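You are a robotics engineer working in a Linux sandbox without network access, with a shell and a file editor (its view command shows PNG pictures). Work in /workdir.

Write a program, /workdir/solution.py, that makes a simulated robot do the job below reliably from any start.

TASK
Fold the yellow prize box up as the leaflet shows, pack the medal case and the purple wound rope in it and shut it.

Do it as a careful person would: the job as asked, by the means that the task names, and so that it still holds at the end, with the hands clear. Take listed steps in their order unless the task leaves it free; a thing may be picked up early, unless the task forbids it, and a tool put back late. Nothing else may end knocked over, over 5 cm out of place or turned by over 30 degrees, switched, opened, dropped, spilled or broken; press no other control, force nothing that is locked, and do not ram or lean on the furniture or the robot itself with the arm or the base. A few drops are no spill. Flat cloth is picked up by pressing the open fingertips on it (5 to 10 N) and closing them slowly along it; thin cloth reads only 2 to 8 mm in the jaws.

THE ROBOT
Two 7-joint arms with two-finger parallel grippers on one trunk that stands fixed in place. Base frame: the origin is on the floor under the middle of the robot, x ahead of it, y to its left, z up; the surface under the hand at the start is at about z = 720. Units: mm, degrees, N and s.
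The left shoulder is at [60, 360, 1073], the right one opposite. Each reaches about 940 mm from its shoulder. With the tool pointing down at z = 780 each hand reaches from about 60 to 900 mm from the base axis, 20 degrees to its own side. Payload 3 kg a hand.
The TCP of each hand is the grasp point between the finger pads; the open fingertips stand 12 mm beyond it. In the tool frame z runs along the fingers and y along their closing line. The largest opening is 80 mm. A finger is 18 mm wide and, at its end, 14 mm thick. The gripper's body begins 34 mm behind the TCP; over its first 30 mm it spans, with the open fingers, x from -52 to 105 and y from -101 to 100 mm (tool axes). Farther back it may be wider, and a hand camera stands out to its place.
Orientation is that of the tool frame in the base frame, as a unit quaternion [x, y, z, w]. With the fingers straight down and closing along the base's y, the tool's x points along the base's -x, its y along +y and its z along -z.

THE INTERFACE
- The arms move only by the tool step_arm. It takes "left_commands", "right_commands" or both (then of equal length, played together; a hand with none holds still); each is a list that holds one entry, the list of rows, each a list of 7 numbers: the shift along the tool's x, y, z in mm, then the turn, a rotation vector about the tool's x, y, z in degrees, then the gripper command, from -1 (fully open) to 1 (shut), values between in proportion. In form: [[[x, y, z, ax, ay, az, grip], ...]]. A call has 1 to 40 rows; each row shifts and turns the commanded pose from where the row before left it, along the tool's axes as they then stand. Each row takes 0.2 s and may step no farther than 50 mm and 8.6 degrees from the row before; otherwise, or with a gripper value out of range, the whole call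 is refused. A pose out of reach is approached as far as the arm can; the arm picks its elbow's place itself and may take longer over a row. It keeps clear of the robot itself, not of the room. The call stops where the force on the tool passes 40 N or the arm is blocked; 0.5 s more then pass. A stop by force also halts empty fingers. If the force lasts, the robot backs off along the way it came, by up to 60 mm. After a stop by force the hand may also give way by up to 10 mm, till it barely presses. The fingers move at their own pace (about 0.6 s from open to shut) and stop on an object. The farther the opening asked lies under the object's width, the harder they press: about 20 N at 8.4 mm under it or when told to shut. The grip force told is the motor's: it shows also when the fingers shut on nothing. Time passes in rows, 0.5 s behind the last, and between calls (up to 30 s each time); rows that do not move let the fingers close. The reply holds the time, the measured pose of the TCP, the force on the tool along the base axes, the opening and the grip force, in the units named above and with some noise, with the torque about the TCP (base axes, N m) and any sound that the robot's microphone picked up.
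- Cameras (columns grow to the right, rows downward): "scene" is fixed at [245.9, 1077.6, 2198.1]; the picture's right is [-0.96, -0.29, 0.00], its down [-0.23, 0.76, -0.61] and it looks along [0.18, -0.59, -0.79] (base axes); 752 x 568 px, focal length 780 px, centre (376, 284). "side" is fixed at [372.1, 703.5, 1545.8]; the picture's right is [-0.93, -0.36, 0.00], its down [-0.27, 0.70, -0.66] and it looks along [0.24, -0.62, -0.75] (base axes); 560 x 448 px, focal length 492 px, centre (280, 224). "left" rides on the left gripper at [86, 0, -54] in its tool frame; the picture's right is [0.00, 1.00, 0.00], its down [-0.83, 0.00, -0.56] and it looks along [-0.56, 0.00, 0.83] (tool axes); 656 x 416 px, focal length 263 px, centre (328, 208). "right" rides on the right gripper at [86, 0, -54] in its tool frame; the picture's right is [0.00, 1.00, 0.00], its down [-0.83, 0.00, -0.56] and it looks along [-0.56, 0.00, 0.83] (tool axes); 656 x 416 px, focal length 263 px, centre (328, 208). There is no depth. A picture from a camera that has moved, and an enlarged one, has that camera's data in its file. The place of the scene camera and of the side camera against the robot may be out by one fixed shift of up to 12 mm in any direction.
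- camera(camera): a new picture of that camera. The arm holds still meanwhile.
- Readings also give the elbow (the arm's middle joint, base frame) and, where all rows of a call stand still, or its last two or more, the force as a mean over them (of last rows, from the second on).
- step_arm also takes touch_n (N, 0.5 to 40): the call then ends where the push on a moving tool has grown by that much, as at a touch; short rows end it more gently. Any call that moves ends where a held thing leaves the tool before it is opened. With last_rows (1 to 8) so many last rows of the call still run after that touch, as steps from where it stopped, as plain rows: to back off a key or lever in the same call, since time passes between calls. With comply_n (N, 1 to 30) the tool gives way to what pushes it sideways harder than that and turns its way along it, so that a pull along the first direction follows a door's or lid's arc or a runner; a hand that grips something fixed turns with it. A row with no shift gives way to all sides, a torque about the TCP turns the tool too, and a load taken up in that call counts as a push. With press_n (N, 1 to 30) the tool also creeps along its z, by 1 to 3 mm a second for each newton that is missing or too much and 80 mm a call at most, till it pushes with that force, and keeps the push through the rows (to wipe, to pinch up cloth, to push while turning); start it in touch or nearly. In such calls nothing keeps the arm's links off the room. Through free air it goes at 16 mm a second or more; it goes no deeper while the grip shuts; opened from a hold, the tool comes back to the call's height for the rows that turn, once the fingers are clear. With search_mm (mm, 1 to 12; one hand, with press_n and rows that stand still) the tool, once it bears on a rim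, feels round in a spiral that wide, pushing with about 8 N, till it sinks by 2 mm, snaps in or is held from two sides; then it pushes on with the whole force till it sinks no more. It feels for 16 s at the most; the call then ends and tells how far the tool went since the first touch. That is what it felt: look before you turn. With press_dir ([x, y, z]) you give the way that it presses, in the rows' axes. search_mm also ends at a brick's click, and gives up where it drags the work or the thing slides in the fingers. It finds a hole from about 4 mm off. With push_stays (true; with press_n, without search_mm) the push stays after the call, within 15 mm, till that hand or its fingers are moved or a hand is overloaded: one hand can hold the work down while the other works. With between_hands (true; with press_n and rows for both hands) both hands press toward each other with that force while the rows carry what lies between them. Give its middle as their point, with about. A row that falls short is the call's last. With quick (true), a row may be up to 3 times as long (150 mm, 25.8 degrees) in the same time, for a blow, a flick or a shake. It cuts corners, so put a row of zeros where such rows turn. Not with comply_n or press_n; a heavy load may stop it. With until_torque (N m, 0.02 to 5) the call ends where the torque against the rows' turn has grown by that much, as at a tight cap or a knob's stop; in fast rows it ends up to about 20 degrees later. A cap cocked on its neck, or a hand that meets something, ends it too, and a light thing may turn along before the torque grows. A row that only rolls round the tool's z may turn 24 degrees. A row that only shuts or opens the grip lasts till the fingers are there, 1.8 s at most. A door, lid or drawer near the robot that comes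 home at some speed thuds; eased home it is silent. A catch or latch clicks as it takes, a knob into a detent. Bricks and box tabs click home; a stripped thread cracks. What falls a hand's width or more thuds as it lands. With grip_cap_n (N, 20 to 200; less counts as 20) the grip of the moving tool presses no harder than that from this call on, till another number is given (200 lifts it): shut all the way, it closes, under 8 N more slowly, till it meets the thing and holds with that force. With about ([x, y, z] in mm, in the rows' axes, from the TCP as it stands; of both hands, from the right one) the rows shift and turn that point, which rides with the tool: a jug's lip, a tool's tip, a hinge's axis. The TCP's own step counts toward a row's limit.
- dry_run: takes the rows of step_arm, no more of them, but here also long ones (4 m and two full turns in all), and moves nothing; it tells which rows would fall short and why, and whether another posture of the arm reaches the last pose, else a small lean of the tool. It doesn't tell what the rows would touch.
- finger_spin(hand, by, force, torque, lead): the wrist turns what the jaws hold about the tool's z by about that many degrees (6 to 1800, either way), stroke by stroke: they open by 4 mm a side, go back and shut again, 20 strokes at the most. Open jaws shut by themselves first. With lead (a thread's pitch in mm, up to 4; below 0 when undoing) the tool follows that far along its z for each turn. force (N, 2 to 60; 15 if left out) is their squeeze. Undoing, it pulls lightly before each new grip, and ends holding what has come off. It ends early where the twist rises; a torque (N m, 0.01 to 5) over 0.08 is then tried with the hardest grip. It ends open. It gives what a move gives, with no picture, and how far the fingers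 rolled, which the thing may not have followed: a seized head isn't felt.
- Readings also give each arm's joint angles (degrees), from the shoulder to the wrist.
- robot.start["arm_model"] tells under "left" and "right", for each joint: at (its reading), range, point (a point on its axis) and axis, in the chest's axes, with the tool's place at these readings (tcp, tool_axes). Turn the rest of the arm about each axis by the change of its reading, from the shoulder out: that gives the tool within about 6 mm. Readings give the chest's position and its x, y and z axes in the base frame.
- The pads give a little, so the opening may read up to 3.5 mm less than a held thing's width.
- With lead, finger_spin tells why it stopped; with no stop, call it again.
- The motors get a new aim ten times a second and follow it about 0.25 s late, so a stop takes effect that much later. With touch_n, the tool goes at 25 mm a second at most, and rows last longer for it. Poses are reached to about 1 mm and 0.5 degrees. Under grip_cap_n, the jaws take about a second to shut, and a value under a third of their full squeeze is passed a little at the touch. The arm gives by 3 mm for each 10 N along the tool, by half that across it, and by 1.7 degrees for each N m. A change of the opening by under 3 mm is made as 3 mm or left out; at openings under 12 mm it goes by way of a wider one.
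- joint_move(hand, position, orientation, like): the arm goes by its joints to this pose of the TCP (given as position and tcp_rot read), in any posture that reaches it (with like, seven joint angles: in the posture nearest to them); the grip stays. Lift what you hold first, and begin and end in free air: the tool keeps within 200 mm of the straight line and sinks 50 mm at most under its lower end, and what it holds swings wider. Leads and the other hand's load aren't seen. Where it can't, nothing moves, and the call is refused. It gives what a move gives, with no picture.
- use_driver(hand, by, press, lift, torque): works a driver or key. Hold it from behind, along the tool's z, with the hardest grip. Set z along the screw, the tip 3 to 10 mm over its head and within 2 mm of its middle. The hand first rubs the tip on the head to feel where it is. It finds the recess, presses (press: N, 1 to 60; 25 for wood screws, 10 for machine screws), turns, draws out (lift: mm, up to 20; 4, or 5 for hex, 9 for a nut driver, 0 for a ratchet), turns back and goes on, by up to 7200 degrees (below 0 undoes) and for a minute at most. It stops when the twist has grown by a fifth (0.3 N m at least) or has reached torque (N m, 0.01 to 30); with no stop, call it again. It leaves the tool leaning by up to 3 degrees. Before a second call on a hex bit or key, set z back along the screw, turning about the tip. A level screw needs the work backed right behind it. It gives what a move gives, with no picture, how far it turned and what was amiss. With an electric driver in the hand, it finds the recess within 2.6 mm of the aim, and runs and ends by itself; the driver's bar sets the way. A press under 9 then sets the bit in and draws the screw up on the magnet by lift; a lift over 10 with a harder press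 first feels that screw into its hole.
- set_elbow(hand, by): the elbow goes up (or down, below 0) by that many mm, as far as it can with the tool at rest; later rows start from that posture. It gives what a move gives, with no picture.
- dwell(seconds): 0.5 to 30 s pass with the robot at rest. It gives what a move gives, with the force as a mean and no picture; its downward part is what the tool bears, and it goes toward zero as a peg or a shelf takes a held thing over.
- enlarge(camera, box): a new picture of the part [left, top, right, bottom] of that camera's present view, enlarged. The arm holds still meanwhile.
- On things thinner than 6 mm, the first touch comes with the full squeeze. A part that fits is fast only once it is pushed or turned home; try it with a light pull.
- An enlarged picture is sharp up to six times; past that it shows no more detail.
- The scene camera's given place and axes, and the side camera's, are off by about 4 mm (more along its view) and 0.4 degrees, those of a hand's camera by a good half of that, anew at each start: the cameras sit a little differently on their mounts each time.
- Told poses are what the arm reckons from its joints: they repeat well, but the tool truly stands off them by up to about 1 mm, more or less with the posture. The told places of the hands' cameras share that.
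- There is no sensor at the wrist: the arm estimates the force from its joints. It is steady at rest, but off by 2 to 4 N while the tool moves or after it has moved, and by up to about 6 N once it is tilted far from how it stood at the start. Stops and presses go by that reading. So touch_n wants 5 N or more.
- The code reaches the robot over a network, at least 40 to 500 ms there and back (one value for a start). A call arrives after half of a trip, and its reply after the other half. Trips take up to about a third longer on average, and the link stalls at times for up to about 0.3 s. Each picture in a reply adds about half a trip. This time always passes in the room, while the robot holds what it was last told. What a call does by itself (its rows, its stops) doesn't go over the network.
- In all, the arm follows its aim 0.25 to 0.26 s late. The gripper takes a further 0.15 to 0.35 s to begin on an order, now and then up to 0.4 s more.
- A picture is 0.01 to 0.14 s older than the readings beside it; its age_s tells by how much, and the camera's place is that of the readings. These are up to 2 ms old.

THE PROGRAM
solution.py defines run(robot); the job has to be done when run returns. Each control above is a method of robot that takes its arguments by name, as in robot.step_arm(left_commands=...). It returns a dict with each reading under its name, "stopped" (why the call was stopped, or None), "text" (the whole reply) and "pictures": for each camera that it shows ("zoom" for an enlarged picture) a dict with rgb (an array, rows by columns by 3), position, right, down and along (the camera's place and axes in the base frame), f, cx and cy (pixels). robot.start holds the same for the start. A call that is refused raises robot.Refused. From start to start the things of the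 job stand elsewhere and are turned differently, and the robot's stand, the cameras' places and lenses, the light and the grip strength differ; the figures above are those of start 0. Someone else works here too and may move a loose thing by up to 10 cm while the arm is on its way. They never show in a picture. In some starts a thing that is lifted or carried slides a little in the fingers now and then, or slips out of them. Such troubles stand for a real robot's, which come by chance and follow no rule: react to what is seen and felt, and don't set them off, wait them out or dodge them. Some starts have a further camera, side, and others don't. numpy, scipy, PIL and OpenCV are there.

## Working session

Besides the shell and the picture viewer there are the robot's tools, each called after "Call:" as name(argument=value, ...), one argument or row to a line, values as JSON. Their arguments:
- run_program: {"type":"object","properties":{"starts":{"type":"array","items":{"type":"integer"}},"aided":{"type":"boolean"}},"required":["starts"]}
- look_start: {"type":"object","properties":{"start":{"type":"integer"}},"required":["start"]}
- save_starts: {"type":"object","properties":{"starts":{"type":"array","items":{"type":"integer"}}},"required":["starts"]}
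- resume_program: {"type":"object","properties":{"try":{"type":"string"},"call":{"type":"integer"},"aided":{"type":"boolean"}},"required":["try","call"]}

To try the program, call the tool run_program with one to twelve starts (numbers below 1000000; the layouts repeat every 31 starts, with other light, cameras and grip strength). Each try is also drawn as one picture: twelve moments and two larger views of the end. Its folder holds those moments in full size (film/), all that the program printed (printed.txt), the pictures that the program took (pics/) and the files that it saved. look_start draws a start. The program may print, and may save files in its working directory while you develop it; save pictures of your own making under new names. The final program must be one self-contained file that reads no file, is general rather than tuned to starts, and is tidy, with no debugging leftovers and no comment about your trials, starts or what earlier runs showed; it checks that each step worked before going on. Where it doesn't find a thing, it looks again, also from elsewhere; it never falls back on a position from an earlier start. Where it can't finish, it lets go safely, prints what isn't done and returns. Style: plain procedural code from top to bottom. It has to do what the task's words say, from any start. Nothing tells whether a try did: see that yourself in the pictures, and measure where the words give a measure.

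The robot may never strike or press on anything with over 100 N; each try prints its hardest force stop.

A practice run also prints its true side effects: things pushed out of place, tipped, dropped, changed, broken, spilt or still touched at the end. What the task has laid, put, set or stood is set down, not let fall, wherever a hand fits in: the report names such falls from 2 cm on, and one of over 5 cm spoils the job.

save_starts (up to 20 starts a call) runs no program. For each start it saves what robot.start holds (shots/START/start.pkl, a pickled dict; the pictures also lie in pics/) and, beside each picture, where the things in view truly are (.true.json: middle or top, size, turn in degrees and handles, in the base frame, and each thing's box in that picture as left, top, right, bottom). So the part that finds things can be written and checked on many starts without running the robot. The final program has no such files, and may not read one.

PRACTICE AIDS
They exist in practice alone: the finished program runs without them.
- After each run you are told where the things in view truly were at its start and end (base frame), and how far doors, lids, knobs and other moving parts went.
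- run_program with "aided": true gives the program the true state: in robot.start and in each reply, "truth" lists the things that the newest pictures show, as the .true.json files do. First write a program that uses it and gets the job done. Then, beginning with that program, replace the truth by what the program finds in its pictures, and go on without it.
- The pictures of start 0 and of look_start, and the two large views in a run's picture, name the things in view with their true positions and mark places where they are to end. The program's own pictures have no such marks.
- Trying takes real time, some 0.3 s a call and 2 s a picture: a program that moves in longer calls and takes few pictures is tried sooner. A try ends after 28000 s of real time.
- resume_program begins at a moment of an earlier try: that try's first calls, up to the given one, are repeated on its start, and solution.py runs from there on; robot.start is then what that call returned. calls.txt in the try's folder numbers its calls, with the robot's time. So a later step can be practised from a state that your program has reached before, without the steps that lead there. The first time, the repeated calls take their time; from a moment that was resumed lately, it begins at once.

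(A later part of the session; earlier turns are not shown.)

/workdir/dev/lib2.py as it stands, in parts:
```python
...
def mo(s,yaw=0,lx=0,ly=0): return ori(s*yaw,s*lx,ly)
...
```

View /workdir/pics/t0.png

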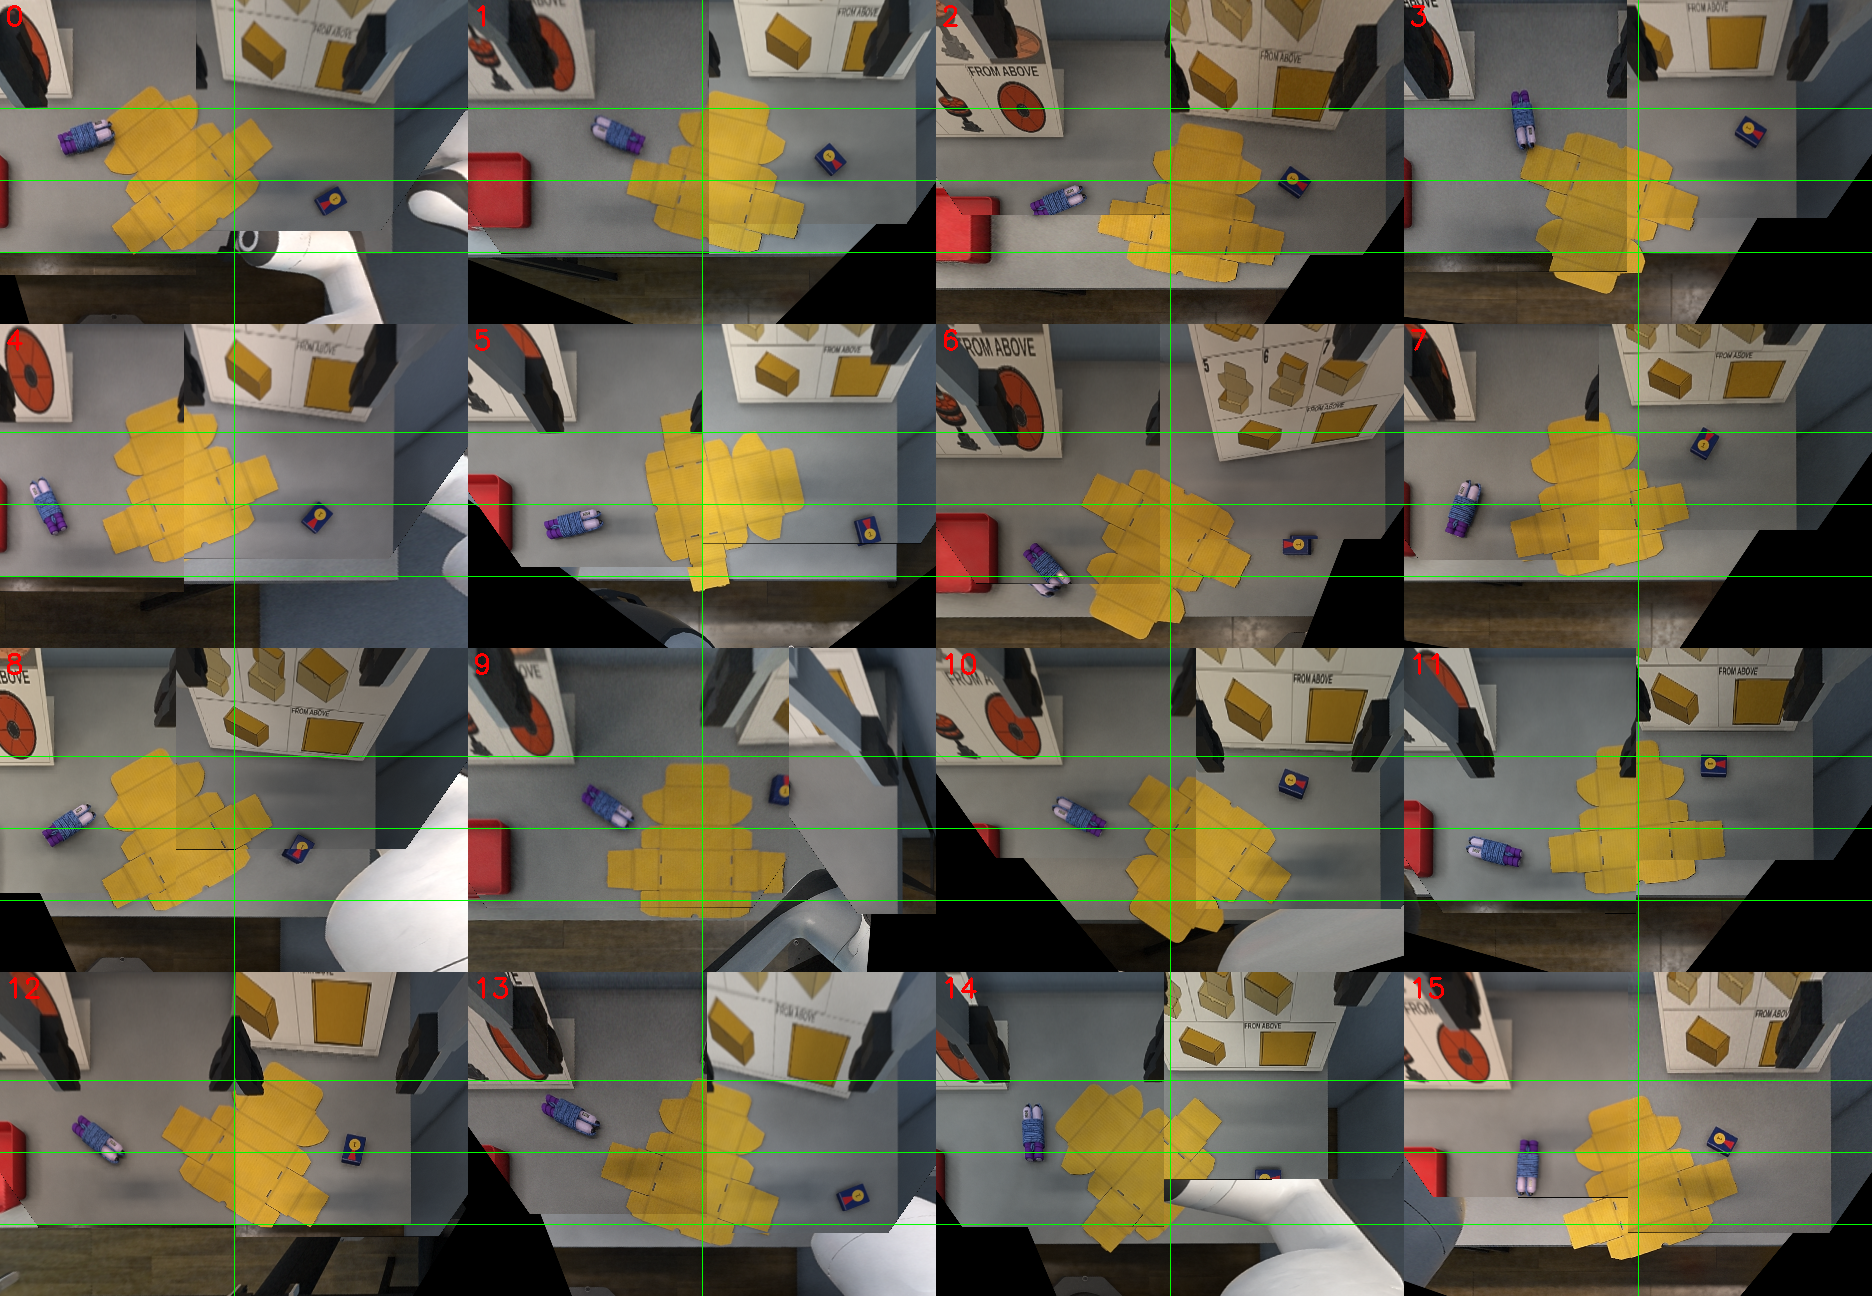

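```bash
cd /workdir; python3 - <<'E'
from PIL import Image
W=Image.new('RGB',(1500,1134))
for i,s in enumerate((0,2,4,12,21,23,10,28,26)):
    W.paste(Image.open(f'shots/{s}/pics/000_scene.png').resize((500,378)),(500*(i%3),378*(i//3)))
W.save('pics/mo.png')
E
```

```text
(no output)
```

View /workdir/pics/mo.png

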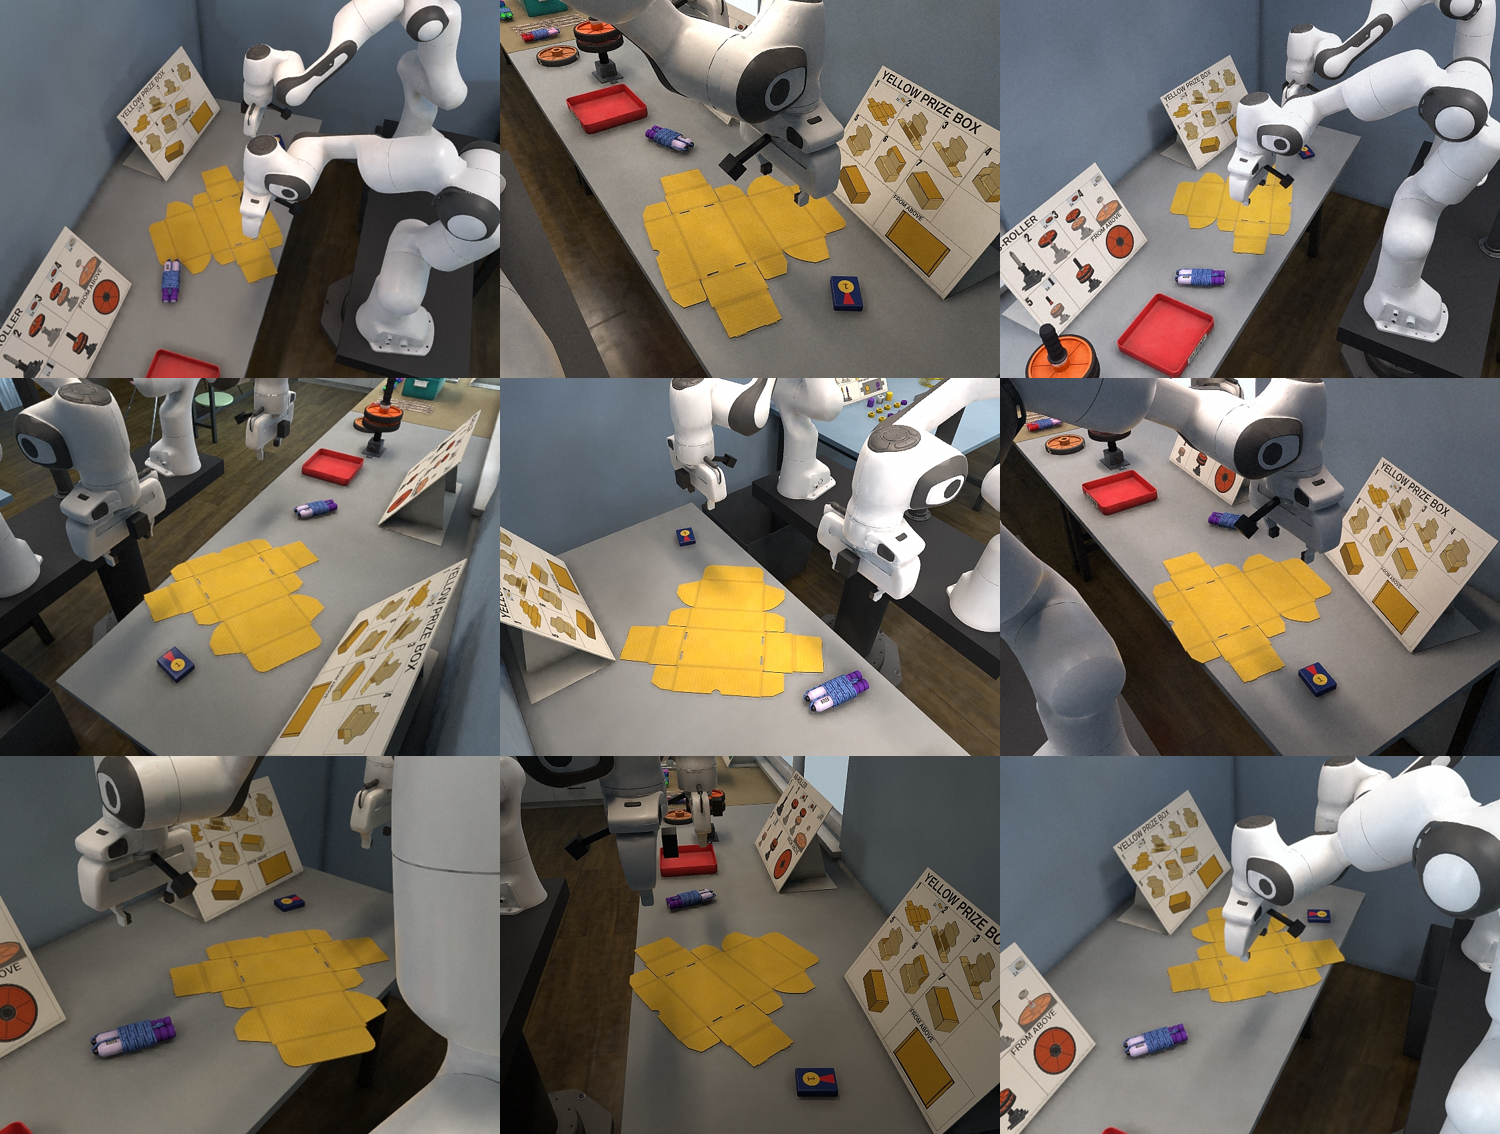

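```bash
cd /workdir; ls; ls dev; wc dev/lib0.py dev/lib1.py dev/model.py dev/chk.py dev/lib2.py dev/main.py; cat m; cat dev/lib0.py dev/lib1.py dev/model.py dev/main.py
```

```text
__pycache__
dev
dump.py
geo.py
handshape.py
m
mk.sh
mo.py
mont.py
p1.py
p2.py
p3.py
p4.py
pics
plan.py
rect.py
runs
shots
solution.py
start0
tfit.py
top.py
zz.py
chk.py
e1.py
e10.py
e11.py
e12.py
e13.py
e14.py
e15.py
e16.py
e17.py
e18.py
e19.py
e2.py
e20.py
e21.py
e22.py
e23.py
e24.py
e25.py
e26.py
e27.py
e28.py
e29.py
e3.py
e30.py
e31.py
e32.py
e33.py
e34.py
e35.py
e36.py
e4.py
e5.py
e6.py
e7.py
e8.py
e9.py
lib0.py
lib1.py
lib2.py
main.py
model.py
  112   399  5266 dev/lib0.py
   51   151  2598 dev/lib1.py
   29    78  1975 dev/model.py
   72   262  3505 dev/chk.py
  547  1482 29908 dev/lib2.py
    5     8    98 dev/main.py
  816  2380 43350 total
cat dev/lib0.py dev/lib1.py dev/model.py dev/chk.py dev/lib2.py dev/main.py "$@" > solution.py; python3 -m py_compile solution.py
import numpy as np, time
from scipy.spatial.transform import Rotation as Rot, Slerp
np.set_printoptions(precision=1,suppress=True,linewidth=200)
HANDS=('left','right')
S={}
def init(robot):
    S['robot']=robot; S['r']=robot.start; S['truth']={}
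    for h in HANDS:
        sync(h); S[h+'g']=robot.start[h+'_gripper_width']
        if S[h+'g']<1.5: S[h+'g']=0
        if S[h+'g']>79: S[h+'g']=80
    note(robot.start)
def note(r):
    t=r.get('truth')
    if t:
        if isinstance(t,dict): t=t.get('things',t)
        for x in t: S['truth'][x['name'].replace('yellow prize box ','')]=x
def sync(h):
    S[h]=meas(h)
def meas(h):
    r=S['r']; return np.array(r[h+'_position'],float),Rot.from_quat(r[h+'_tcp_rot']).as_matrix()
def rz(a): return Rot.from_euler('z',a,degrees=True).as_matrix()
def rx(a): return Rot.from_euler('x',a,degrees=True).as_matrix()
def ry(a): return Rot.from_euler('y',a,degrees=True).as_matrix()
DOWN=np.diag([-1.,1,-1])
def ang(A,B): return np.degrees(Rot.from_matrix(A.T@B).magnitude())
def split(h,R):
    z=R[:,2]; ax=np.cross([0,0,-1.],z); n=np.linalg.norm(ax)
    sw=ax/n*np.arctan2(n,-z[2]) if n>1e-9 else np.zeros(3)
    T=Rot.from_rotvec(-sw).as_matrix()@R@DOWN
    mid=-20 if h=='right' else 20
    return np.array([*np.degrees(sw[:2]),(np.degrees(np.arctan2(T[1,0],T[0,0]))-mid+180)%360-180+mid])
def join(v): return Rot.from_rotvec([v[0],v[1],0],degrees=True).as_matrix()@rz(v[2])@DOWN
class Short(Exception): pass
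def go(left=None,right=None,v=120,w=35,hold=0,quiet=False,**kw):
    """each: list of (p,R,opening) waypoints, same length for both hands"""
    way={h:x for h,x in (('left',left),('right',right)) if x is not None}
    way={h:(x if isinstance(x,list) else [x]) for h,x in way.items()}
    n=max(len(x) for x in way.values())
    cur={h:(S[h][0],S[h][1],S[h+'g']) for h in way}
    seq={h:[] for h in way}
    for i in range(n):
        nx={}
        for h,x in way.items():
            t=x[min(i,len(x)-1)]
            nx[h]=tuple(cur[h][k] if (k>=len(t) or t[k] is None) else t[k] for k in range(3))
        vv=min([x[min(i,len(x)-1)][3] for x in way.values() if len(x[min(i,len(x)-1)])>3] or [v])
        m=max(max(np.linalg.norm(nx[h][0]-cur[h][0])/(vv*.2),np.linalg.norm(split(h,cur[h][1])-split(h,nx[h][1]))/(w*.2)) for h in way)
        m=max(1,int(np.ceil(m-1e-6)))
        for h in way:
            a,b=split(h,cur[h][1]),split(h,nx[h][1])
            for k in range(1,m+1):
                seq[h].append((cur[h][0]+(nx[h][0]-cur[h][0])*k/m,join(a+(b-a)*k/m),nx[h][2]))
        cur=nx
    if S.get('check',1): check(seq)
    for h in way: seq[h]+= [seq[h][-1]]*hold
    N=len(next(iter(seq.values())))
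    for a in range(0,N,40):
        args={}
        for h in way:
            p,R=S[h]; rows=[]
            for q,Q,g in seq[h][a:a+40]:
                rows.append([*map(float,R.T@(q-p)),*map(float,Rot.from_matrix(R.T@Q).as_rotvec(degrees=True)),float(np.clip(1-g/40,-1,1))])
                p,R=q,Q
            S[h]=(p,R);S[h+'g']=g
            args[h+'_commands']=[rows]
        r=S['robot'].step_arm(**args,**kw); S['r']=r; note(r)
        for l in r['text'].split('\n'):
            if not l.startswith(('left_','right_','left joints','right joints','time_s','chest','stops so')) and l.strip(): print('   >>',l[:150])
        if not quiet: show(way)
        if r['stopped'] or kw.get('press_n'):
            for h in (HANDS if r['stopped'] else way): sync(h)
            if r['stopped']: break
    if r['stopped'] and not kw.get('touch_n'):
        print('STOP',r['stopped'][:60])
        if not S.get('lax'): raise Short
    for h in way:
        p,R=meas(h)
        if np.linalg.norm(p-S[h][0])>14 or ang(R,S[h][1])>5:
            show(way); print(r['text']); raise Short
    return r
def show(hs=HANDS):
    r=S['r']; s=f"t={r['time_s']:.1f} "
    for h in hs:
        p,R=meas(h)
        s+=f"{h[0].upper()} {tip(h) if 'B' in S else p} e={S.get('B',np.eye(3)).T@(p-S[h][0])} a={ang(R,S[h][1]):.1f} F={S.get('B',np.eye(3)).T@r[h+'_force']} w={r[h+'_gripper_width']} | "
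    print(s)
def look(c='scene'):
    r=S['robot'].camera(camera=c); note(r); return r
def boxframe():
    b=S['truth']['yellow prize box']
    c=np.array(b['centre'],float); c[2]=720
    return c,rz(b['yaw'])
def angles(c='scene'):
    S['truth']={k:v for k,v in S['truth'].items() if 'now' not in v}
    r=look(c)
    b=S['truth']['yellow prize box']
    print('  box',b['centre'],b['yaw'],b['tilt'],{k:v['now'] for k,v in sorted(S['truth'].items()) if 'now' in v and abs(v['now'])>0.5})
def proj(pic,P):
    d=np.asarray(P,float)-pic['position']; z=d@pic['along']
    return np.stack([pic['cx']+pic['f']*(d@pic['right'])/z,pic['cy']+pic['f']*(d@pic['down'])/z],-1)
def zoom(c,P,mm):
    pic=S['robot'].start['pictures'].get(c) if c in('scene','side') else None
    if pic is None: pic=S.setdefault('cam'+c,None) if c in('scene','side') else None
    if pic is None:
        pic=look(c)['pictures'][c]; S['cam'+c]=pic
    u,v=proj(pic,P); s=pic['f']*mm/np.linalg.norm(P-pic['position'])
    H,Wd=pic['rgb'].shape[:2]
    b=[int(max(0,u-s*1.3)),int(max(0,v-s)),int(min(Wd,u+s*1.3)),int(min(H,v+s))]
    try:
        r=S['robot'].enlarge(camera=c,box=b); note(r); return r
    except Exception as e: print('zoom failed',e)
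AX=np.array([[0,-1,0],[-1,0,0],[0,0,-1.]])
def sind(a): return np.sin(np.radians(a))
def cosd(a): return np.cos(np.radians(a))
def ori(yaw=0,lx=0,ly=0): return ry(lx)@rx(-ly)@rz(yaw)@AX
def frame():
    S['c'],S['B']=boxframe()
def P(x,y,z,O,g=None,h='right'):
    """fingertip middle at box coordinates"""
    R=S['B']@O
    return (S['c']+S['B']@np.array([x,y,z+S.get('dz',0.6)],float)-12*R[:,2],R,g)
def tip(h):
    p,R=meas(h); return S['B'].T@(p+12*R[:,2]-S['c'])-[0,0,S.get('dz',0.6)]
def G(h,way,**kw): return go(**{h:way},**kw)
def up(h,dz=60,**kw): G(h,(S[h][0]+[0,0,dz],),**kw)
def hold_down(h,x,y,O,g=80,f=15,z=90):
    G(h,[P(x,y,z,O,g),P(x,y,14,O,g)],quiet=True)
    G(h,P(x,y,-5,O,g),touch_n=6,quiet=True)
    G(h,(None,),press_n=f,push_stays=True,hold=6,press_dir=list(map(float,S[h][1].T@[0,0,-1.])))
def ang_all(cams=('scene','side')):
    S['truth']={k:v for k,v in S['truth'].items() if 'now' not in v}
    for c in cams: look(c)
    b=S['truth']['yellow prize box']
    print('  box',b['centre'],b['yaw'],b['tilt'],{''.join(w[0] for w in k.split())+('2' if k=='left lid wing' or k=='right lid wing' else ''):v['now'] for k,v in sorted(S['truth'].items()) if 'now' in v and abs(v['now'])>0.5})
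def slide_to(h,x,y,yaw):
    frame(); O=ori(0)
    hold_down(h,0,20,O,f=8)
    a=S['truth']['yellow prize box']['yaw']; c=S['c']; p,R=S[h]
    da=(yaw-a+180)%360-180
    way=[(c+(np.array([x,y,720])-c)*t+rz(da*t)@(p-c),rz(da*t)@R) for t in np.linspace(0,1,5)[1:]]
    G(h,way,v=60,w=20,press_n=8)
    up(h,80)
def lift(h,hinge,u,L,O,top=50,pre=1.5,z=70):
    hinge=np.array(hinge,float);u=np.array(u,float)
    at=lambda r,zz:P(*(hinge+u*r),zz,O,0)
    G(h,[at(L+24,z),at(L+24,10)],quiet=True)
    G(h,at(L+24,-5),touch_n=5,quiet=True)
    z0=tip(h)[2]+0.1
    G(h,at(L+24,z0),quiet=True)
    G(h,at(L+8,z0),touch_n=5,v=10,quiet=True)
    r0=(tip(h)[:2]-hinge)@u; print('edge',r0-L,z0)
    G(h,[at(r0-L+(L-pre)*cosd(a),z0+(L-pre)*sind(a)) for a in (0,3,6,10,15,20,25,30,35,40,45,50,55,60) if a<=top],v=30,hold=10)
    G(h,at(L+24,L*sind(top)),quiet=True)
def fold(h,hinge,u,L,O,a0,a1,hold=25,back=70):
    hinge=np.array(hinge,float);u=np.array(u,float)
    at=lambda r,zz:P(*(hinge+u*r),zz,O,0)
    def arc(a):
        if a<=90: return at((L-1)*cosd(a)+1.4*sind(a)+14.3,max(1.5,1.4+L*sind(a)-10))
        return at((L-10)*cosd(a)+1.4*sind(a)+14.3,1.4+(L-10)*sind(a)-1.4*cosd(a))
    G(h,[at(L+24,max(1.5,1.4+L*sind(a0)-10))]+[arc(a) for a in np.arange(a0,a1+1,5)],v=60,hold=hold)
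    ang_all(('scene',))
    G(h,[arc(a) for a in np.arange(a1,back-1,-5)]+[at(L+10,L)],v=80,quiet=True)
def _panels():
    P={'base':(None,(0,0),(0,1),[(-103.2,-55.5),(103.2,-55.5),(103.2,55.5),(-103.2,55.5)]),
       'front':('base',(0,-55.5),(0,-1),[(-100,-55.5),(-100,-122.3),(100,-122.3),(100,-55.5)]),
       'back':('base',(0,55.5),(0,1),[(-100,55.5),(100,55.5),(100,122.5),(-100,122.5)]),
       'lid':('back',(0,122.5),(0,1),[(-92,122.5),(92,122.5),(92,230.2),(-92,230.2)]),
       'tuck':('lid',(0,230.2),(0,1),[(-86.5,230.2),(86.5,230.2),(86.5,271),(81,285),(66.5,291),(-66.5,291),(-81,285),(-86.5,271)])}
    for s,n in((1,'R'),(-1,'L')):
        m=lambda pts,t=1:[(s*x,t*y) for x,y in pts]
        ear=[(100,59),(145,59),(150,64),(150,106),(126,119),(100,120)]
        P['fear'+n]=('front',(s*100,0),(s,0),m(ear,-1))
        P['bear'+n]=('back',(s*100,0),(s,0),m(ear))
        P['outer'+n]=('base',(s*103.2,0),(s,0),m([(103.2,-55.5),(113,-57),(170.3,-57),(170.3,57),(113,57),(103.2,55.5)]))
        P['top'+n]=('outer'+n,(s*170.3,0),(s,0),m([(170.3,-53),(177.1,-53),(177.1,53),(170.3,53)]))
        P['inner'+n]=('top'+n,(s*177.1,0),(s,0),m([(177.1,-53),(240.5,-50),(240.5,50),(177.1,53)]))
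        P['wing'+n]=('lid',(s*92,0),(s,0),m([(92,125),(100,125.5),(110,128.5),(126,139),(140,155),(149,170),(149,203),(92,222)]))
    return P
PANELS=_panels()
TN={'front wall':'front','back wall':'back','lid':'lid','tuck flap':'tuck'}
for _s,_n in(('right','R'),('left','L')):
    for _a,_b in(('front ear','fear'),('back ear','bear'),('outer wall','outer'),('wall top','top'),('inner wall','inner'),('lid wing','wing')): TN[_s+' '+_a]=_b+_n
def place(name,A):
    """rotation and shift that take a panel's flat points to the folded ones (box frame)"""
    par,h,u,_=PANELS[name]
    if par is None: return np.eye(3),np.zeros(3)
    R0,t0=place(par,A)
    h=np.array([*h,1.4]); R=Rot.from_rotvec(np.radians(A.get(name,0))*np.array([u[1],-u[0],0.])).as_matrix()
    return R0@R,R0@(h-R@h)+t0
def on(name,A,x,y,z=1.4):
    R,t=place(name,A); return R@np.array([x,y,z],float)+t
def run(robot):
    init(robot)
    try: job(robot)
    except Short:
        state(tag='FAILED')
```

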